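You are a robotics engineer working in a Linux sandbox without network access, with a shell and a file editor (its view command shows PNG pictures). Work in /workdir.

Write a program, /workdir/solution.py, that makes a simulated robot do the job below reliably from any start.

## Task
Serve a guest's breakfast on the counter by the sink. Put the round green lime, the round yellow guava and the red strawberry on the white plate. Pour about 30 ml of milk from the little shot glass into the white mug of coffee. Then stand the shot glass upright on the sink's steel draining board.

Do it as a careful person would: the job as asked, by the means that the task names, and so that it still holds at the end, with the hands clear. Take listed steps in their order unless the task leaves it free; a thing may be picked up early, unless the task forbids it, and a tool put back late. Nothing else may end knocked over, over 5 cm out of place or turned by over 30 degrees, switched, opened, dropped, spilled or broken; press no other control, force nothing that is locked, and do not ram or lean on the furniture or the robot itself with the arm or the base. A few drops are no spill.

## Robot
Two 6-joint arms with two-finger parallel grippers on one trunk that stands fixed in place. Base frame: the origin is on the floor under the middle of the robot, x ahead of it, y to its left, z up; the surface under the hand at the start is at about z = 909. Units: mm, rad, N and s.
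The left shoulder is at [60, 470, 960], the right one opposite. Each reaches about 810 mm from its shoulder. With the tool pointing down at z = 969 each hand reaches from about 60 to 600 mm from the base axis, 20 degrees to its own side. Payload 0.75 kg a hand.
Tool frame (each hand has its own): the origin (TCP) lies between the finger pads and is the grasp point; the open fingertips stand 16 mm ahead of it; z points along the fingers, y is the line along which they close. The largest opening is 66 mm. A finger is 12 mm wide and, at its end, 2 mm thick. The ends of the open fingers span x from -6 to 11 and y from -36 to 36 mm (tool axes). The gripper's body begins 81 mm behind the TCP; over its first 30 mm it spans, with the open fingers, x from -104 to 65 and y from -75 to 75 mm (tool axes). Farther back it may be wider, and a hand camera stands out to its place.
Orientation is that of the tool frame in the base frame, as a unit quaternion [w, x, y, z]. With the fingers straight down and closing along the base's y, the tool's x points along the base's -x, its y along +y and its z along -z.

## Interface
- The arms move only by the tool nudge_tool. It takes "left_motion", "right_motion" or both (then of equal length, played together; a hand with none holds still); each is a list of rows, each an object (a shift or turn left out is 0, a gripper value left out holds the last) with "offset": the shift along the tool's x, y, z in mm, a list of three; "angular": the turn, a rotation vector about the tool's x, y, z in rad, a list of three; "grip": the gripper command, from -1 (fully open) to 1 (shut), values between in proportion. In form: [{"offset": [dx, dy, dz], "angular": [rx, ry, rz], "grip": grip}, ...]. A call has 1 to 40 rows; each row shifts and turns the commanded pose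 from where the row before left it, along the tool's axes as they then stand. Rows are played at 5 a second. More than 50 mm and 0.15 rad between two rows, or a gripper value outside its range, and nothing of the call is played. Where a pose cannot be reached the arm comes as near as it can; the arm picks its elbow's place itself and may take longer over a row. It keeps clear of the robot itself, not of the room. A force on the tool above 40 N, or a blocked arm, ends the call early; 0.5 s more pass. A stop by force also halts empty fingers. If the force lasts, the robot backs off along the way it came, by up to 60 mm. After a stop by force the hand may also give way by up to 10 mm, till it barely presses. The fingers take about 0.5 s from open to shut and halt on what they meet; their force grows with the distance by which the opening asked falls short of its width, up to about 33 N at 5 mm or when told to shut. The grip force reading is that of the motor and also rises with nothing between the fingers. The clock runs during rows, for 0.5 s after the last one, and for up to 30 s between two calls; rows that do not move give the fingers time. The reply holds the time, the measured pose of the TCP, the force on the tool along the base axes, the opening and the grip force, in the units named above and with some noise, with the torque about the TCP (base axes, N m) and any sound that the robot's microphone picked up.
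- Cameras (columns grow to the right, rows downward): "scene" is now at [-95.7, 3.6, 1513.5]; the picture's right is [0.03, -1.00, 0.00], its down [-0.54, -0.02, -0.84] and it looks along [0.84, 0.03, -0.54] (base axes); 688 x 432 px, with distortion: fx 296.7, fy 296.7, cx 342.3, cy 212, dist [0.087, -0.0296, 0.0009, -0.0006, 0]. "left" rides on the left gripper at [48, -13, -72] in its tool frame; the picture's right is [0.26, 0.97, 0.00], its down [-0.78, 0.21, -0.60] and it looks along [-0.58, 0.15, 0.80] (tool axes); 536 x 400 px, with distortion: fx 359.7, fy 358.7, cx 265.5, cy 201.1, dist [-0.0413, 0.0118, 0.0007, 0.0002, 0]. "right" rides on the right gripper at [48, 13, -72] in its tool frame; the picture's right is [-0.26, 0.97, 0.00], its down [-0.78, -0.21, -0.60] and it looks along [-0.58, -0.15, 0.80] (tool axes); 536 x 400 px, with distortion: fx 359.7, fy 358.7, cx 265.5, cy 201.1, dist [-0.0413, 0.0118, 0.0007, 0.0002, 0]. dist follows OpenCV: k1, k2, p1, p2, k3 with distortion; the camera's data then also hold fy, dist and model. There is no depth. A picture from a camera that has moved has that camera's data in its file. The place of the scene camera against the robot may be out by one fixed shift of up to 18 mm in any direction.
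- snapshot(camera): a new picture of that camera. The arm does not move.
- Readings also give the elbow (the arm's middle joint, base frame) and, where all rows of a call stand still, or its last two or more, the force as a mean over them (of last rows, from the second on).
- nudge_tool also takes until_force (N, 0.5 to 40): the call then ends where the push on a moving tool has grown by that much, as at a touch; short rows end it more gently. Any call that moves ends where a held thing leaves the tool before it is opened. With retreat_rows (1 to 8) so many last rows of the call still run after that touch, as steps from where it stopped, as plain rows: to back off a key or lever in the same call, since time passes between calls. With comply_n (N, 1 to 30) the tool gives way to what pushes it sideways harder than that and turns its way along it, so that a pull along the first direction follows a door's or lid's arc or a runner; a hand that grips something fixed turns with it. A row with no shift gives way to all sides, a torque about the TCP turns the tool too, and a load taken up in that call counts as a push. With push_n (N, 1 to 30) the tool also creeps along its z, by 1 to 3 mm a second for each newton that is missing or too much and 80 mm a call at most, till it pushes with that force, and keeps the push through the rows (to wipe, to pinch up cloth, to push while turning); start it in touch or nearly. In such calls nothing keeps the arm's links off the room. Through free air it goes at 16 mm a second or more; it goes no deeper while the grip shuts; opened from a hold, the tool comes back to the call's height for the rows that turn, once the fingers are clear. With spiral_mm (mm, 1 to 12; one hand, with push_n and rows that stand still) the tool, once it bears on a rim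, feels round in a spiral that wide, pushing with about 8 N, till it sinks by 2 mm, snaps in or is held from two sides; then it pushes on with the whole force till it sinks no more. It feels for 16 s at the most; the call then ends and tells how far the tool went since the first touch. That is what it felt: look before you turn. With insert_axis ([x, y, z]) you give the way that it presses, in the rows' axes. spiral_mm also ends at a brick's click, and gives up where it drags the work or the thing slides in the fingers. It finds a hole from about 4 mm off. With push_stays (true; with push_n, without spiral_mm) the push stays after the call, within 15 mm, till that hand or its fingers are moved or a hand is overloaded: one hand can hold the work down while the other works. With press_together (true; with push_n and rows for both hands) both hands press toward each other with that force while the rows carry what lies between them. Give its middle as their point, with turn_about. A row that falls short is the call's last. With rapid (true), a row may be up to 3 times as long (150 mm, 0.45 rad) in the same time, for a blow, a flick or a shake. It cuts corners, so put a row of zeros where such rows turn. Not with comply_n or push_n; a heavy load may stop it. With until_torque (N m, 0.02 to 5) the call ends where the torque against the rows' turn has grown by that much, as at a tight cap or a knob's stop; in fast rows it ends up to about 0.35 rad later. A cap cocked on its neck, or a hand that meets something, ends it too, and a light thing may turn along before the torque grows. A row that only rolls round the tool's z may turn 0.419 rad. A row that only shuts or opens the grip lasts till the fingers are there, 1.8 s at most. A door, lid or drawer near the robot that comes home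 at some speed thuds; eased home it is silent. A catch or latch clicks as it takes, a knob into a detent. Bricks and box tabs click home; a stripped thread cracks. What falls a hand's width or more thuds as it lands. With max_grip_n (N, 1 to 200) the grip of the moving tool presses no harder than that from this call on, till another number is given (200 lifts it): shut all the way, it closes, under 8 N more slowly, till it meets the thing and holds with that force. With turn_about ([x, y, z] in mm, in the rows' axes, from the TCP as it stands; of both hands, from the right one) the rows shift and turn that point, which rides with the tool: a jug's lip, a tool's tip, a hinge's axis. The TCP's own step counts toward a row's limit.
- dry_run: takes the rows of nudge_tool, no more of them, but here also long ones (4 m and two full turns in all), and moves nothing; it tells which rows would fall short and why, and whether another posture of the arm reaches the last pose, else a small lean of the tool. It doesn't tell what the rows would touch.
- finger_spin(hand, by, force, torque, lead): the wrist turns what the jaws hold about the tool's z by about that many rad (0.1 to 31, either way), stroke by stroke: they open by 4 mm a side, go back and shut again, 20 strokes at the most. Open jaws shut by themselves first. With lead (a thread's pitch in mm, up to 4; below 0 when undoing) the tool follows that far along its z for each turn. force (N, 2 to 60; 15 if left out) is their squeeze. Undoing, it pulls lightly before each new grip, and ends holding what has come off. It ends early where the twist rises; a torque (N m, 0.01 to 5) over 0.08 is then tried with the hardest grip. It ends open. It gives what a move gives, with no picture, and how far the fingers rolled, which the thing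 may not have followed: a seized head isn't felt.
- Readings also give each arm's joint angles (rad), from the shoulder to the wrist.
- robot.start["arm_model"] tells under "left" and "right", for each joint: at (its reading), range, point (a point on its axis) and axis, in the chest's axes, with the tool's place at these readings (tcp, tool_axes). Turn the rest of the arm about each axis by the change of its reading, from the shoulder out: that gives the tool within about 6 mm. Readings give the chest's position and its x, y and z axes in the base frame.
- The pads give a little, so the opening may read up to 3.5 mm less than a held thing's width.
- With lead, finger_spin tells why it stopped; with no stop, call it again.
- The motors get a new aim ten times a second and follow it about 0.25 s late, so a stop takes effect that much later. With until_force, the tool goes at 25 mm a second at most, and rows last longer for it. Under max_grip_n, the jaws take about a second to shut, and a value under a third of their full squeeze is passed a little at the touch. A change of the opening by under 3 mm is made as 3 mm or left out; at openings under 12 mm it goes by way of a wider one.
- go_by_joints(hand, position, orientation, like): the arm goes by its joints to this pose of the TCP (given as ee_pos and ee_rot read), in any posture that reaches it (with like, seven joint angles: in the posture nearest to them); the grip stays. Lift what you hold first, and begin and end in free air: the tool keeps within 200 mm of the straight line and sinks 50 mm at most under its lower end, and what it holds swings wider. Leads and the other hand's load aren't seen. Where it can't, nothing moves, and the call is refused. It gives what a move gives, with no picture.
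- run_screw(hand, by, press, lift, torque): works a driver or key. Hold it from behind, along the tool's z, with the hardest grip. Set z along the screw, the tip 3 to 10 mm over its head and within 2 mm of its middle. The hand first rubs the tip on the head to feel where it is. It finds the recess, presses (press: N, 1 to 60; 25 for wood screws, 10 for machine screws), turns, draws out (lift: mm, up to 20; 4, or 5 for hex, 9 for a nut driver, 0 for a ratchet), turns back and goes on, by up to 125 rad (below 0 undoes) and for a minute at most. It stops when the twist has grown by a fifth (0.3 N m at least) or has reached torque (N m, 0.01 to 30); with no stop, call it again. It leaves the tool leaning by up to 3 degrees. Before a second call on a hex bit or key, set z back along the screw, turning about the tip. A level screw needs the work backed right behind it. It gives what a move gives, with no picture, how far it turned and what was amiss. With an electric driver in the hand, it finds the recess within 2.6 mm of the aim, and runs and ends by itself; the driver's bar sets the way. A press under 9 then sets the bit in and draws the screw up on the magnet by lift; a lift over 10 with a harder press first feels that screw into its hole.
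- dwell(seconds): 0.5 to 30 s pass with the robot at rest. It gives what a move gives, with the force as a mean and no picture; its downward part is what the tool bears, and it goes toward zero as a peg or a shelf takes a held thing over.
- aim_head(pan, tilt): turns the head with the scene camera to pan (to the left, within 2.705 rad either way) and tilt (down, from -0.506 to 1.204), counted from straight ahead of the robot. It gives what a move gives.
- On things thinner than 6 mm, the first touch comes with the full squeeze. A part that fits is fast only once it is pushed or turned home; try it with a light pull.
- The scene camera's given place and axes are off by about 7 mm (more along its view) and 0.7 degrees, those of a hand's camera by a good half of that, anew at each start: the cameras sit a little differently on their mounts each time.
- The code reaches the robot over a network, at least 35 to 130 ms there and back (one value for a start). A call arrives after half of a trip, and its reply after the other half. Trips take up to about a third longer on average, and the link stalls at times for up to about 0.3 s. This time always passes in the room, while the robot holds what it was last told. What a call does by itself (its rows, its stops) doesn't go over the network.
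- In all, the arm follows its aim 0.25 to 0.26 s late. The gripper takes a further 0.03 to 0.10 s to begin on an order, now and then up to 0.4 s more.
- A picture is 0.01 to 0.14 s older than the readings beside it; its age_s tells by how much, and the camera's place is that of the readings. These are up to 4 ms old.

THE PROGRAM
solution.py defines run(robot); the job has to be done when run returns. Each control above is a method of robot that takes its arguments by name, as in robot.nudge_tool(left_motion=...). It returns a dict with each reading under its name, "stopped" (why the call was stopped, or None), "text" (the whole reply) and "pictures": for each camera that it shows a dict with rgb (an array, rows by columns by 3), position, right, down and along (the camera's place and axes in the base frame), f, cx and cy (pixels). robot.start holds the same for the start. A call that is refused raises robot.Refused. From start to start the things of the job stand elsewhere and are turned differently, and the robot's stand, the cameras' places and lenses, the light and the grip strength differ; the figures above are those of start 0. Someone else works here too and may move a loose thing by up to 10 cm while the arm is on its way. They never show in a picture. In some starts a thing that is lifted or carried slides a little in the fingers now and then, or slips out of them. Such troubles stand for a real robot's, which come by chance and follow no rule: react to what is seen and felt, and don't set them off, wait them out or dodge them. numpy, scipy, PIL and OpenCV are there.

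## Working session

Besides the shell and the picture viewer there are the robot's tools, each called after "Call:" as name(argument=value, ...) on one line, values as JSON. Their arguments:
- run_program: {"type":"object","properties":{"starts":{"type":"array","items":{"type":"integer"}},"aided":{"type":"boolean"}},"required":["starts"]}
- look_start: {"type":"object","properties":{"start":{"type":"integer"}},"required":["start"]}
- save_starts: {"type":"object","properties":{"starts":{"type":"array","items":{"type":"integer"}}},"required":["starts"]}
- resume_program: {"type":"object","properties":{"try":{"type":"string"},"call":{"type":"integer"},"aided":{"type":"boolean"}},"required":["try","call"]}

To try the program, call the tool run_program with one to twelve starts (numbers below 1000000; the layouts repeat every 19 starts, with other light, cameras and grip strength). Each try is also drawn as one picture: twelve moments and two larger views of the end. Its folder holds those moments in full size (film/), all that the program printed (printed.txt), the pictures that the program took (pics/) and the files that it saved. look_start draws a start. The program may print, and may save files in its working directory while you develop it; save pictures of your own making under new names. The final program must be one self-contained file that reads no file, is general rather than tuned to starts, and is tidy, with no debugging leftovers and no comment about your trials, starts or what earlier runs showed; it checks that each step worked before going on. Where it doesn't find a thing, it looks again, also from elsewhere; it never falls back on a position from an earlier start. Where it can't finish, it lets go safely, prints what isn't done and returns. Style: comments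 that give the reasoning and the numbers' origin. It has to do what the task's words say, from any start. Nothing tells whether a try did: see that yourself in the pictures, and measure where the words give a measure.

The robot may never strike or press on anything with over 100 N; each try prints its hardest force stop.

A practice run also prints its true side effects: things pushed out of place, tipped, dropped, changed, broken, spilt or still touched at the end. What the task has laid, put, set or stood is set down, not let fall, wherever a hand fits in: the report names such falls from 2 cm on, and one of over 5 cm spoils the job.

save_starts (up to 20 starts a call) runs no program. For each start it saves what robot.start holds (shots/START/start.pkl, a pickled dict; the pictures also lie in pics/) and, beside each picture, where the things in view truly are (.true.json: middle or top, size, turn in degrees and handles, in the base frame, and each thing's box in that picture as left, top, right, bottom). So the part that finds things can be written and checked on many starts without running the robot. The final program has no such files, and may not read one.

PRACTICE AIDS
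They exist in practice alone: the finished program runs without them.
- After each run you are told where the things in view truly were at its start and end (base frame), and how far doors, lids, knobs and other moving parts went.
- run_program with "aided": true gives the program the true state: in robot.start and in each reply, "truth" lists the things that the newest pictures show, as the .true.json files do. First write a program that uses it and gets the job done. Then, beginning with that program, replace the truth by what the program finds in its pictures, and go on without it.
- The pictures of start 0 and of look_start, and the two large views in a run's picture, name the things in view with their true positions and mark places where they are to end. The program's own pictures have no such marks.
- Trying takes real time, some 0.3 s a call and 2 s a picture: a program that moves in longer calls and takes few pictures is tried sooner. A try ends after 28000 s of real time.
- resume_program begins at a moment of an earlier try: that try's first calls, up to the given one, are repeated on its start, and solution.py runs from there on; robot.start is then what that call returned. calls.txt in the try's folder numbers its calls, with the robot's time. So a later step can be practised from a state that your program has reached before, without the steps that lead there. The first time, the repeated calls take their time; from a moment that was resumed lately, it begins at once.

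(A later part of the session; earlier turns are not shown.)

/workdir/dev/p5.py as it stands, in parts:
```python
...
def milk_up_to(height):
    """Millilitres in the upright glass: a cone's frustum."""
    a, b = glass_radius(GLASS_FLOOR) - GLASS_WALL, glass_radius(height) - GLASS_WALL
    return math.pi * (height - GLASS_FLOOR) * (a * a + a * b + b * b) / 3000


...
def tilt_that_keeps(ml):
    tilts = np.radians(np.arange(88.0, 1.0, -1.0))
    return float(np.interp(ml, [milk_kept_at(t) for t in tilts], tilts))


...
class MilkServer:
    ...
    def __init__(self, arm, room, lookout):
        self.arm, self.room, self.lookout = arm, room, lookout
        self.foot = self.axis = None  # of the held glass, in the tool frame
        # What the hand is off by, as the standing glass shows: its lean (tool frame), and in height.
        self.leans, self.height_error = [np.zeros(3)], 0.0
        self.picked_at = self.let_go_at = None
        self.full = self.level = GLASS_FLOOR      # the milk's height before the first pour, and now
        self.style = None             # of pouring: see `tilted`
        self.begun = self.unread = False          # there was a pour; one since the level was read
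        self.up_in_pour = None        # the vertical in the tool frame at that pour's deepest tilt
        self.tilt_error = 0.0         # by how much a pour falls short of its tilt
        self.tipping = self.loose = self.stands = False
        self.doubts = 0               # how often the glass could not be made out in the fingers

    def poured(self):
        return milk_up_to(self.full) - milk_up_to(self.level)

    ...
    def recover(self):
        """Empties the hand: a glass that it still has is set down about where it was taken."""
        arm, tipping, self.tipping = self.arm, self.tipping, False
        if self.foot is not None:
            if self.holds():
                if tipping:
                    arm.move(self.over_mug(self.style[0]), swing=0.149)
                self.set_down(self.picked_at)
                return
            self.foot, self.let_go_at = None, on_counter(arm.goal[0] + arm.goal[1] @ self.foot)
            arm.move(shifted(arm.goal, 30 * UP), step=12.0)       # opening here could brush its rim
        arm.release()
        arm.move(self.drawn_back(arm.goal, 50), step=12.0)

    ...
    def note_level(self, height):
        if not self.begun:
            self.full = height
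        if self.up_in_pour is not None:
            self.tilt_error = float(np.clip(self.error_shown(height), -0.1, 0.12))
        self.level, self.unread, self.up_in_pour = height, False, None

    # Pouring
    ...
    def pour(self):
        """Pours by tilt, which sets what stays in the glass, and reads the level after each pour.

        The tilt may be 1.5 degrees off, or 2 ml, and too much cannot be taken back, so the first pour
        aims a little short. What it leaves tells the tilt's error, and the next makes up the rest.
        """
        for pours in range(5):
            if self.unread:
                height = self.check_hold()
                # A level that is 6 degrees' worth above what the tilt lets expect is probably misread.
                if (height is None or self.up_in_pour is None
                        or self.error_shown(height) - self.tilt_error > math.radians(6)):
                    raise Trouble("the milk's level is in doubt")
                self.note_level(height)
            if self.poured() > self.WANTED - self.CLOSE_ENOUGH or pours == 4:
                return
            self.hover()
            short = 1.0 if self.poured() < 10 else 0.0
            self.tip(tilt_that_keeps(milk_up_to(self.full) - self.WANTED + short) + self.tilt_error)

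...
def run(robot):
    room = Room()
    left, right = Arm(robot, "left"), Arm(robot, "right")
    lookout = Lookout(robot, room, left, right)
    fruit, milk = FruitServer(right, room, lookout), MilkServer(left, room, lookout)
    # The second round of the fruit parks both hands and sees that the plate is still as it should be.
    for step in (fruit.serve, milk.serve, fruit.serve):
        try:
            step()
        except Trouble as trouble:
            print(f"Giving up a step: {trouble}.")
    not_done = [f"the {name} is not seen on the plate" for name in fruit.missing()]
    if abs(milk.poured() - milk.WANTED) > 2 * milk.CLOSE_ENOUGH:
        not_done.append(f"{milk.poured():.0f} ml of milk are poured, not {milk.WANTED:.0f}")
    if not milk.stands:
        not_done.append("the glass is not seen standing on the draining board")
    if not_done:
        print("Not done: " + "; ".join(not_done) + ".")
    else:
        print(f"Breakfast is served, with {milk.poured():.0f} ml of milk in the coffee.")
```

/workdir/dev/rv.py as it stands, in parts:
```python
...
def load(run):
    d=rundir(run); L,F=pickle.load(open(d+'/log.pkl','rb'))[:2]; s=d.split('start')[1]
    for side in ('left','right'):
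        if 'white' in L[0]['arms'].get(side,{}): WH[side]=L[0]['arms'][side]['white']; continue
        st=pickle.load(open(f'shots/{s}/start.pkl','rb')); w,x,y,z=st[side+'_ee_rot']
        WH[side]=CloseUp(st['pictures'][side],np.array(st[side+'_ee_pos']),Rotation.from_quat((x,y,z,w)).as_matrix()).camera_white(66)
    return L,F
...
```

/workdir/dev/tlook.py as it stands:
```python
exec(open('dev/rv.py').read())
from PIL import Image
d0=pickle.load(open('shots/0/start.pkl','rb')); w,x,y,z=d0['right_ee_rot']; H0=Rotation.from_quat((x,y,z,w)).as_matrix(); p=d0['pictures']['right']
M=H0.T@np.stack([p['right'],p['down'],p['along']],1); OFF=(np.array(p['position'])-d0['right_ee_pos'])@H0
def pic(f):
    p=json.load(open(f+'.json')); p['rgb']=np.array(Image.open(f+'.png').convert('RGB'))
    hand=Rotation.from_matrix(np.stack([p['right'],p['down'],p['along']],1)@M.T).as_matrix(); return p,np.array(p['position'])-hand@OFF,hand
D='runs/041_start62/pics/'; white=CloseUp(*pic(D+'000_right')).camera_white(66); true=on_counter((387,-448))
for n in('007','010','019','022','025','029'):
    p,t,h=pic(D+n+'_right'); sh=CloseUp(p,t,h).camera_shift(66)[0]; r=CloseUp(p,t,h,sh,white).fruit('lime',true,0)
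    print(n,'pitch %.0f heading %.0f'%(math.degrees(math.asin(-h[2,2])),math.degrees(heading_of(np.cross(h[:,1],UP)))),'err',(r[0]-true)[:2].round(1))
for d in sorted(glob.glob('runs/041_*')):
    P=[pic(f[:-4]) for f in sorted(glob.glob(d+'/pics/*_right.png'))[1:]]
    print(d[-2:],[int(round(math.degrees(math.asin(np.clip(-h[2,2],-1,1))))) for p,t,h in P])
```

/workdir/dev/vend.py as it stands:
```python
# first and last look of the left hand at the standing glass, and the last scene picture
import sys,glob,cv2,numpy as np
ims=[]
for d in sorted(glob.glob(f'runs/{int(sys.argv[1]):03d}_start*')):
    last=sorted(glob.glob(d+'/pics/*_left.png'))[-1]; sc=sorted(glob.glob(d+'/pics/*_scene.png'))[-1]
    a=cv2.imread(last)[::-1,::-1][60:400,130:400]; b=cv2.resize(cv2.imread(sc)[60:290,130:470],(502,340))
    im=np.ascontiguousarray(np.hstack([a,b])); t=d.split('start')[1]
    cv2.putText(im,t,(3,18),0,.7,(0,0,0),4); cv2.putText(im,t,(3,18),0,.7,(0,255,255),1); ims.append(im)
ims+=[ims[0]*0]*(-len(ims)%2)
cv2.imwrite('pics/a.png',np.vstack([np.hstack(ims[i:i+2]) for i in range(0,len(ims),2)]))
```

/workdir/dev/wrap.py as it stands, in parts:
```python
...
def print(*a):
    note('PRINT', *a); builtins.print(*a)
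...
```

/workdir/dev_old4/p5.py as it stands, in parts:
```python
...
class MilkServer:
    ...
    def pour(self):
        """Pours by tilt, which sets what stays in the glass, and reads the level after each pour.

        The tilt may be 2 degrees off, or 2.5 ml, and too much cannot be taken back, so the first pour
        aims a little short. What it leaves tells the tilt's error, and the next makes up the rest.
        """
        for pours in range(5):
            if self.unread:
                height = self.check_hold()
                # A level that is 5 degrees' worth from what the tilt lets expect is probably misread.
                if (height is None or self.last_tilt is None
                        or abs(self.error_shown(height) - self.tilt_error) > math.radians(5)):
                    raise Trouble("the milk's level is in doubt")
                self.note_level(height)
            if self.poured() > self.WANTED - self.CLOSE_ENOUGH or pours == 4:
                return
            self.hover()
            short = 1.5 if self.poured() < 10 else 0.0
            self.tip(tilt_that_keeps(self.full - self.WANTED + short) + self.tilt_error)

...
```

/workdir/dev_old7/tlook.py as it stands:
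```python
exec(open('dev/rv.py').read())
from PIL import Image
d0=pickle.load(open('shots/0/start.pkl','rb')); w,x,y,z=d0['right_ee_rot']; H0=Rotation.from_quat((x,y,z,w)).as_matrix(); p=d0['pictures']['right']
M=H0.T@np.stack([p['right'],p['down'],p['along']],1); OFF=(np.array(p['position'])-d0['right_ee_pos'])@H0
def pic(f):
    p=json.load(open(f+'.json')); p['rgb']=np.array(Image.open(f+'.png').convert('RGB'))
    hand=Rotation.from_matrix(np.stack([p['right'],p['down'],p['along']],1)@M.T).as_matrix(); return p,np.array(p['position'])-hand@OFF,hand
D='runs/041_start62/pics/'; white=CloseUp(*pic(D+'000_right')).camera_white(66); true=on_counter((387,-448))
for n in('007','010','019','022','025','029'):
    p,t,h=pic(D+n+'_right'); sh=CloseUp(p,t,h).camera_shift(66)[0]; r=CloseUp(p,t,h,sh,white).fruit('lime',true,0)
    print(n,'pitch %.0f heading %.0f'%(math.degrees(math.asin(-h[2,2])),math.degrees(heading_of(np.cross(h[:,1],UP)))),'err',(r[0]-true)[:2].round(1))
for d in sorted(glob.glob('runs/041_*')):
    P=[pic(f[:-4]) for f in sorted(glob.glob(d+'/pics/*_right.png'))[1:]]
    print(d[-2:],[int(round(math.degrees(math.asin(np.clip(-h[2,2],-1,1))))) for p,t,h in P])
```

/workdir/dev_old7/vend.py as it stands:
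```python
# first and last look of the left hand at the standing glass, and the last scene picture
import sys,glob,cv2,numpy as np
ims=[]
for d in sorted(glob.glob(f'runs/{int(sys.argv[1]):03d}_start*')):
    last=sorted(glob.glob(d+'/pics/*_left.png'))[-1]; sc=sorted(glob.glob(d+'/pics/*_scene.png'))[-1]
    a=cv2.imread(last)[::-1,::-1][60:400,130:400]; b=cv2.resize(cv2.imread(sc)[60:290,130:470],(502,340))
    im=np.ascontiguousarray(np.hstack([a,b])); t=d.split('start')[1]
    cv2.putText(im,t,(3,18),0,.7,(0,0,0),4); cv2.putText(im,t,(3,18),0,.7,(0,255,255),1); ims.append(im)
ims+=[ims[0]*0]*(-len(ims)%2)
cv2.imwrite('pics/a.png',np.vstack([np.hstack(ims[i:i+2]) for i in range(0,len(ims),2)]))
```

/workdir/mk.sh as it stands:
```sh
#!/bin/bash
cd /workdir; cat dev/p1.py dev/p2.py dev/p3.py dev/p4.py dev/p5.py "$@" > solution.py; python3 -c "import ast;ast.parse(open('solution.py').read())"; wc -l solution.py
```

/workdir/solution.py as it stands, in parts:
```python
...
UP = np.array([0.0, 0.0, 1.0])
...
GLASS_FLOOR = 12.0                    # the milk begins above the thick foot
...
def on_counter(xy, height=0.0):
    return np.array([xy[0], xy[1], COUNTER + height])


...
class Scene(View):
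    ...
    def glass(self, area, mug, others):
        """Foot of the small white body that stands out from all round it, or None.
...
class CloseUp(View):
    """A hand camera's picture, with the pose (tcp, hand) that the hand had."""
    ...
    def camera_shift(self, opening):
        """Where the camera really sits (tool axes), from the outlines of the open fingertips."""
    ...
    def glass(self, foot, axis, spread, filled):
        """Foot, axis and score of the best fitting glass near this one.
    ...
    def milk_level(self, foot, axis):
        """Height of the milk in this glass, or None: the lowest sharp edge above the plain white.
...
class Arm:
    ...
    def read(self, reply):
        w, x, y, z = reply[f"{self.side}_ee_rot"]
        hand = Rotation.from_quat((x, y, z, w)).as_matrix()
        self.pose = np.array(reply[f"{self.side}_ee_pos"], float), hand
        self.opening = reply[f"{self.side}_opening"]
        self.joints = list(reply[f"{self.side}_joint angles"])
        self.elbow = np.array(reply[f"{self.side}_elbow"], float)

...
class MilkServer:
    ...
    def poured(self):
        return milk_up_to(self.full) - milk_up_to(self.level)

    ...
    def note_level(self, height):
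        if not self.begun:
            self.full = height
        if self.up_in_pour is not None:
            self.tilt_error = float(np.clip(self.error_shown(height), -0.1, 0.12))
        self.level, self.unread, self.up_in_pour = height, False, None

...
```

```bash
cd /workdir && for d in 008_start5 009_start5 015_start5 016* 020* 025_start44 032_start44 033_start36; do for f in $(ls runs/$d/solution.py 2>/dev/null | head -1); do echo "$f: $(grep -h "GRIP = \|GRIP_FORCE\|arm.grip(0" $f | cut -c1-70 | tr -s ' ' | tr '\n' '|')"; done; done; grep -h "grip left" runs/008_start5/notes.txt runs/015_start5/notes.txt runs/025_start44/notes.txt | cut -c1-110; python3 - <<'E'
import pickle,glob
out=[]
for d in sorted(glob.glob('runs/*/log.pkl')):
    if int(d[5:8])<8: continue
    L=pickle.load(open(d,'rb'))[0]
    g=[(e['kw']['max_grip_n'],e['out']['left_grip_force']) for e in L if 'left_motion' in e['kw'] and e['kw'].get('max_grip_n',0)>8 and e['kw']['left_motion'][0].get('grip')==1]
    if g: out.append(f"{d[5:8]}.{d[:-8].split('start')[1]}:{g[0][0]}/{g[0][1]}")
print(' '.join(out))
E
```

```text
runs/008_start5/solution.py:  GRIP = {"lime": 6, "guava": 6, "strawberry": 4} # N; soft foo| arm.grip(0.0, self.GRIP[name])| GRIP_HEIGHT, GRIP = 40.0, 20 # mm above the foot, where the c| arm.grip(0.0, self.GRIP)|
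runs/009_start5/solution.py: 
runs/015_start5/solution.py:  GRIP = {"lime": 6, "guava": 6, "strawberry": 4} # N; soft foo| arm.grip(0.0, self.GRIP[name])| GRIP_HEIGHT, GRIP = 50.0, 20 # mm above the foot; N| arm.grip(0.0, self.GRIP)|
runs/016_start5/solution.py: 
runs/020_start5/solution.py: 
runs/025_start44/solution.py:  GRIP = {"lime": 6, "guava": 6, "strawberry": 4} # N; soft foo| arm.grip(0.0, self.GRIP[name])| ON_PADS, GRIP_HEIGHT, GRIP = PAD + (0, 0, 8), 45.0, 20 # to| arm.grip(0.0, self.GRIP)|
runs/032_start44/solution.py:  GRIP = {"lime": 6, "guava": 6, "strawberry": 4} # N; soft foo| arm.grip(0.0, self.GRIP[name])| ON_PADS, GRIP_HEIGHT, GRIP = PAD + (0, 0, 8), 45.0, 25 # to| arm.grip(0.0, self.GRIP)|
runs/033_start36/solution.py:  GRIP = {"lime": 6, "guava": 6, "strawberry": 4} # N; soft foo| arm.grip(0.0, self.GRIP[name])| TOUCH, GRIP = 6, 25 # N; under 8 the fingers close s| arm.grip(0.0, self.TOUCH)| arm.grip(0.0, self.GRIP)|
 74 grip left 0 31.9 tcp [373.3,91.7,958.7] off [1.9,0.3,-0.8] F [-3.0,3.0,0.0]
 12 grip left 0 32.8 tcp [373.2,93.1,967.1] off [3.1,0.1,0.5] F [-3.0,6.0,1.0]
 79 grip left 0 35.5 tcp [386.8,15.0,971.4] off [1.3,-0.3,-0.8] F [-7.0,11.0,0.0]
 99 grip left 44 43.7 tcp [386.4,12.7,995.6] off [-0.3,-1.3,0.3] F [-2.0,2.0,-1.0]
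113 grip left 0 33.5 tcp [389.2,13.4,971.1] off [2.1,-0.9,-0.6] F [-7.0,10.0,-1.0]
008.5:20/18.7 008.6:20/17.5 008.7:20/17.7 008.8:20/18.8 012.29:20/18.3 012.30:20/18.7 012.31:20/19.4 012.34:20/17.4 015.5:20/19.9 021.24:20/18.2 021.32:20/18.2 021.33:20/20.5 021.35:20/19.4 021.36:20/19.1 021.37:20/19.3 025.36:20/18.4 025.38:20/18.7 025.39:20/21.0 025.40:20/19.3 025.41:20/18.2 025.42:20/20.4 025.43:20/19.2 025.44:20/19.3 026.36:32/30.7 027.37:32/33.4 028.36:11/9.4 029.37:11/9.7 030.44:32/32.1 031.44:32/32.0 032.36:25/22.2 032.44:25/24.3 032.45:25/23.0 032.46:25/24.6 032.47:25/23.0 032.48:25/22.5 033.36:25/22.0 033.45:25/22.3 033.46:25/23.7 033.49:25/21.6 034.50:25/22.3 034.51:25/24.8 034.52:25/26.0 034.53:25/23.1 036.10:25/20.9 036.4:25/24.5 036.7:25/22.3 038.55:25/22.3 038.59:25/22.4 039.44:25/24.0 039.46:25/23.4 039.55:25/22.1 039.59:25/21.8 040.36:25/21.7 040.37:25/25.0 040.44:25/23.6 040.50:25/24.9
```

```bash
cd /workdir && python3 - <<'E'
s=open('dev/p5.py').read()
def rep(a,b):
    global s
    assert s.count(a)==1,a
    s=s.replace(a,b)
rep('''        self.full = self.level = GLASS_FLOOR      # the milk's height before the first pour, and now
''','''        self.level = GLASS_FLOOR      # the milk's height
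        self.full = self.spilt = 0.0  # ml: what the glass had to pour from, and what it lost in falls
        self.fell = False             # out of the fingers, since the level was read
''')
rep('''        return milk_up_to(self.full) - milk_up_to(self.level)''','''        return self.full - milk_up_to(self.level)''')
rep('''            self.foot, self.let_go_at = None, on_counter(arm.goal[0] + arm.goal[1] @ self.foot)
''','''            self.let_go_at = on_counter(arm.goal[0] + arm.goal[1] @ self.foot)
            self.foot, self.fell = None, True
''')
rep('''        if not self.begun:
            self.full = height
''','''        lost = milk_up_to(self.level) - milk_up_to(height)
        if self.fell and not self.unread and lost > self.CLOSE_ENOUGH:        # gone without a pour
            self.full, self.spilt = self.full - lost, self.spilt + lost
        if not self.begun:
            self.full = milk_up_to(height)
''')
rep('''        self.level, self.unread, self.up_in_pour = height, False, None
''','''        self.level, self.unread, self.fell, self.up_in_pour = height, False, False, None
''')
rep('''tilt_that_keeps(milk_up_to(self.full) - self.WANTED + short)''','''tilt_that_keeps(self.full - self.WANTED + short)''')
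rep('''    if not_done:
        print("Not done: " + "; ".join(not_done) + ".")''','''    if milk.spilt:
        not_done.append(f"about {milk.spilt:.0f} ml of milk were spilt when the glass slipped")
    if not_done:
        print("Not done as asked: " + "; ".join(not_done) + ".")''')
open('dev/p5.py','w').write(s)
E
./mk.sh && awk 'length>106' solution.py; diff sol_044.py solution.py; cp solution.py sol_046.py; timeout 500 python3 dev/tsim.py 1 0 2>&1 | tail -5
```

```text
1727 solution.py
1320c1320,1322
<         self.full = self.level = GLASS_FLOOR      # the milk's height before the first pour, and now
---
>         self.level = GLASS_FLOOR      # the milk's height
>         self.full = self.spilt = 0.0  # ml: what the glass had to pour from, and what it lost in falls
>         self.fell = False             # out of the fingers, since the level was read
1329c1331
<         return milk_up_to(self.full) - milk_up_to(self.level)
---
>         return self.full - milk_up_to(self.level)
1357c1359,1360
<             self.foot, self.let_go_at = None, on_counter(arm.goal[0] + arm.goal[1] @ self.foot)
---
>             self.let_go_at = on_counter(arm.goal[0] + arm.goal[1] @ self.foot)
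>             self.foot, self.fell = None, True
1517a1521,1523
>         lost = milk_up_to(self.level) - milk_up_to(height)
>         if self.fell and not self.unread and lost > self.CLOSE_ENOUGH:        # gone without a pour
>             self.full, self.spilt = self.full - lost, self.spilt + lost
1519c1525
<             self.full = height
---
>             self.full = milk_up_to(height)
1522c1528
<         self.level, self.unread, self.up_in_pour = height, False, None
---
>         self.level, self.unread, self.fell, self.up_in_pour = height, False, False, None
1641c1647
<             self.tip(tilt_that_keeps(milk_up_to(self.full) - self.WANTED + short) + self.tilt_error)
---
>             self.tip(tilt_that_keeps(self.full - self.WANTED + short) + self.tilt_error)
1715a1722,1723
>     if milk.spilt:
>         not_done.append(f"about {milk.spilt:.0f} ml of milk were spilt when the glass slipped")
1717c1725
<         print("Not done: " + "; ".join(not_done) + ".")
---
>         print("Not done as asked: " + "; ".join(not_done) + ".")
```

```bash
cd /workdir && python3 dev/vend.py 45
```

```text
(no output)
```

View /workdir/pics/a.png

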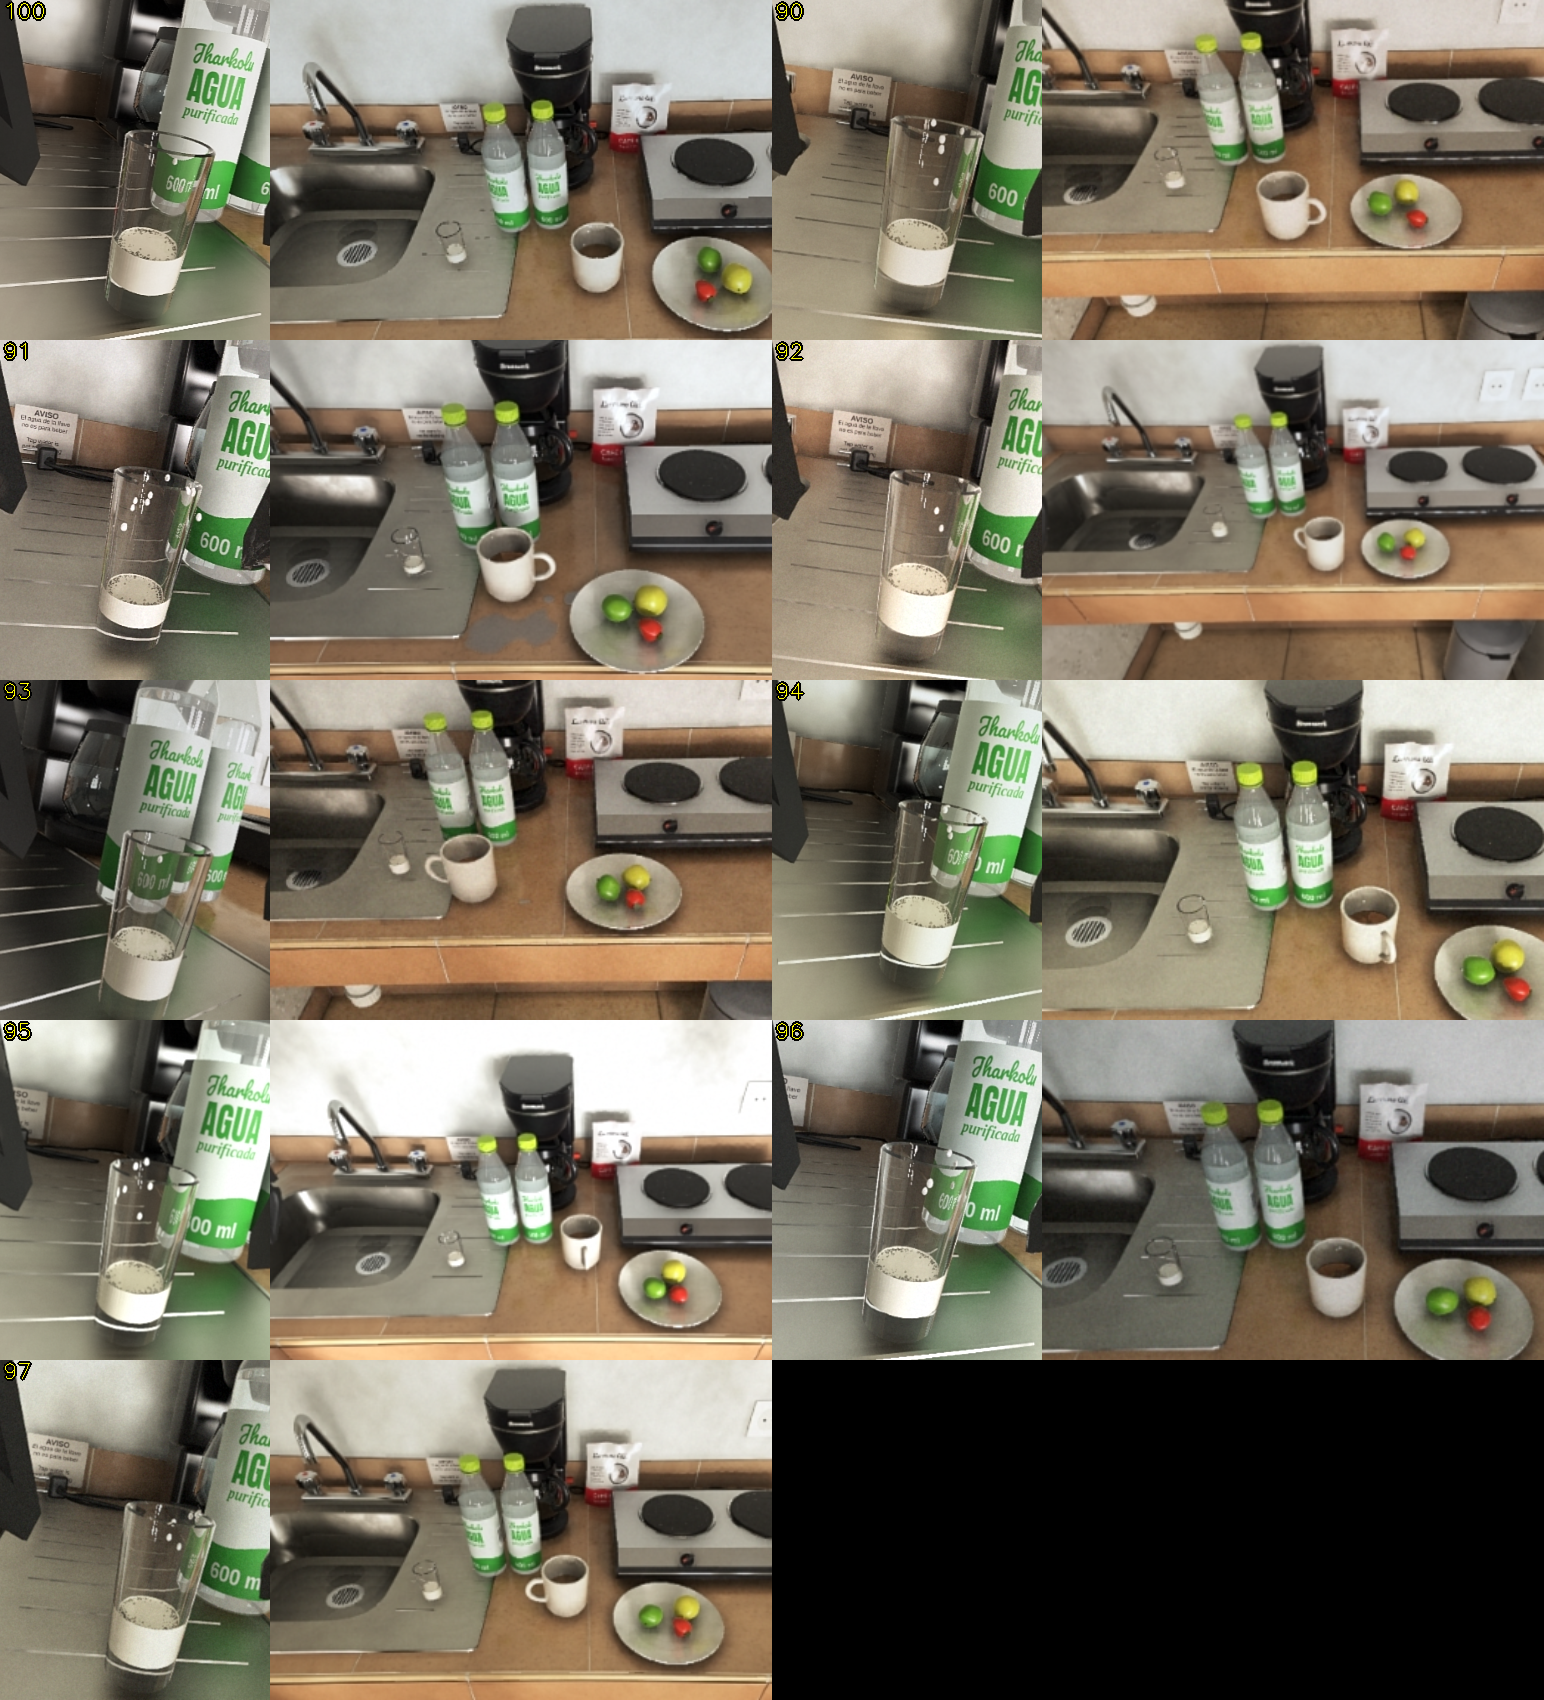

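Call:
run_program(starts=[91])

```text
start 91: the program ran to its end; ended at 127 s after 106 calls; force stops 0; side effects: none; picture: runs/046_start91/film.png
truly, at the start (base frame, mm): strawberry middle [361.0, -433.0, 937.0], turned 66.0 degrees; side plate top [357.0, -66.0, 931.0], turned -90.0 degrees; guava middle [465.0, -454.0, 946.0], turned -105.0 degrees; lime middle [360.0, -304.0, 944.0], turned 85.0 degrees; shot glass middle [349.0, 73.0, 963.0], turned 159.0 degrees; coffee mug middle [435.0, 110.0, 967.0], turned -96.0 degrees; draining board top [460.0, 285.0, 923.0], turned -90.0 degrees; side plate middle [357.0, -66.0, 935.0], turned -90.0 degrees; small plate dial middle [522.0, -205.0, 974.0], turned to 0.0 degrees (shut 0.0, open 240.0); lid middle [555.0, 197.0, 1158.0], turned -115.0 degrees; water bottle middle [555.0, 197.0, 1043.0], turned -115.0 degrees; large plate dial middle [522.0, -415.0, 974.0], turned to 0.0 degrees (shut 0.0, open 240.0); lid middle [562.0, 122.0, 1158.0], turned -85.0 degrees; tap spout middle [737.0, 546.0, 1097.0], turned to 0.0 degrees (shut -60.0, open 45.0)
truly, at the end (base frame, mm): strawberry middle [331.0, -85.0, 945.0], turned 25.0 degrees; side plate top [357.0, -66.0, 931.0], turned -90.0 degrees; guava middle [382.0, -88.0, 954.0], turned -70.0 degrees; lime middle [365.0, -35.0, 952.0], turned 83.0 degrees; shot glass middle [464.0, 285.0, 963.0], turned 169.0 degrees; coffee mug middle [435.0, 110.0, 967.0], turned -96.0 degrees; draining board top [460.0, 285.0, 923.0], turned -90.0 degrees; large plate dial middle [522.0, -415.0, 974.0], turned to 0.0 degrees (shut 0.0, open 240.0); sponge middle [400.0, -640.0, 939.0]; hot plate plug middle [530.0, -597.0, 940.0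], turned 104.0 degrees; lid middle [555.0, 197.0, 1158.0], turned -115.0 degrees; small plate dial middle [522.0, -205.0, 974.0], turned to 0.0 degrees (shut 0.0, open 240.0); water bottle middle [555.0, 197.0, 1043.0], turned -115.0 degrees; lid middle [562.0, 122.0, 1158.0], turned -85.0 degrees; hot plate middle [640.0, -300.0, 957.0], turned -90.0 degrees
truly, parts that move: small plate dial turns from 0 (shut) to 240 (open) degrees: 0 at the start, 0 to 0 on the way, 0 at the end; large plate dial turns from 0 (shut) to 240 (open) degrees: 0 at the start, 0 to 0 on the way, 0 at the end; tap spout turns from -60 (shut) to 45 (open) degrees: 0 at the start, 0 to 0 on the way, 0 at the end; coffee maker lid turns from 0 (shut) to 88 (open) degrees: -0 at the start, -0 to -0 on the way, -0 at the end
Breakfast is served, with 28 ml of milk in the coffee.
```

```bash
cd /workdir && cat > dev/tspill.py <<'E'
exec(open('dev/tlook.py').read().split("D='runs")[0])
def level_in(n):
    p,t,h=pic(f'runs/045_start91/pics/{n}_left'); shift=CloseUp(p,t,h).camera_shift(66)[0]; V=CloseUp(p,t,h,shift)
    foot,axis,fit=V.glass(t+h@MilkServer.ON_PADS-47*UP,UP,(4,4,4,.06,.06),50.); return V.milk_level(foot,axis),fit
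(a,fa),(b,fb)=level_in('095'),level_in('117'); print('levels',a,b,'fits %.2f %.2f'%(fa,fb))
m=MilkServer(None,None,None); print('start',m.poured())
m.note_level(a); m.fell=True; m.note_level(b); print('fall before the pour: spilt %.1f poured %.1f'%(m.spilt,m.poured()))
m=MilkServer(None,None,None); m.note_level(a); m.begun=m.unread=True; m.note_level(40.); p=m.poured(); m.fell=True; m.note_level(30.)
print('fall after a pour: poured %.1f -> %.1f, spilt %.1f'%(p,m.poured(),m.spilt))
E
python3 dev/tspill.py; cmp solution.py sol_046.py && echo same
```

```text
levels 69.25 63.5 fits 0.77 0.74
start 0.0
fall before the pour: spilt 4.8 poured 0.0
fall after a pour: poured 22.9 -> 22.9, spilt 7.0
same
```

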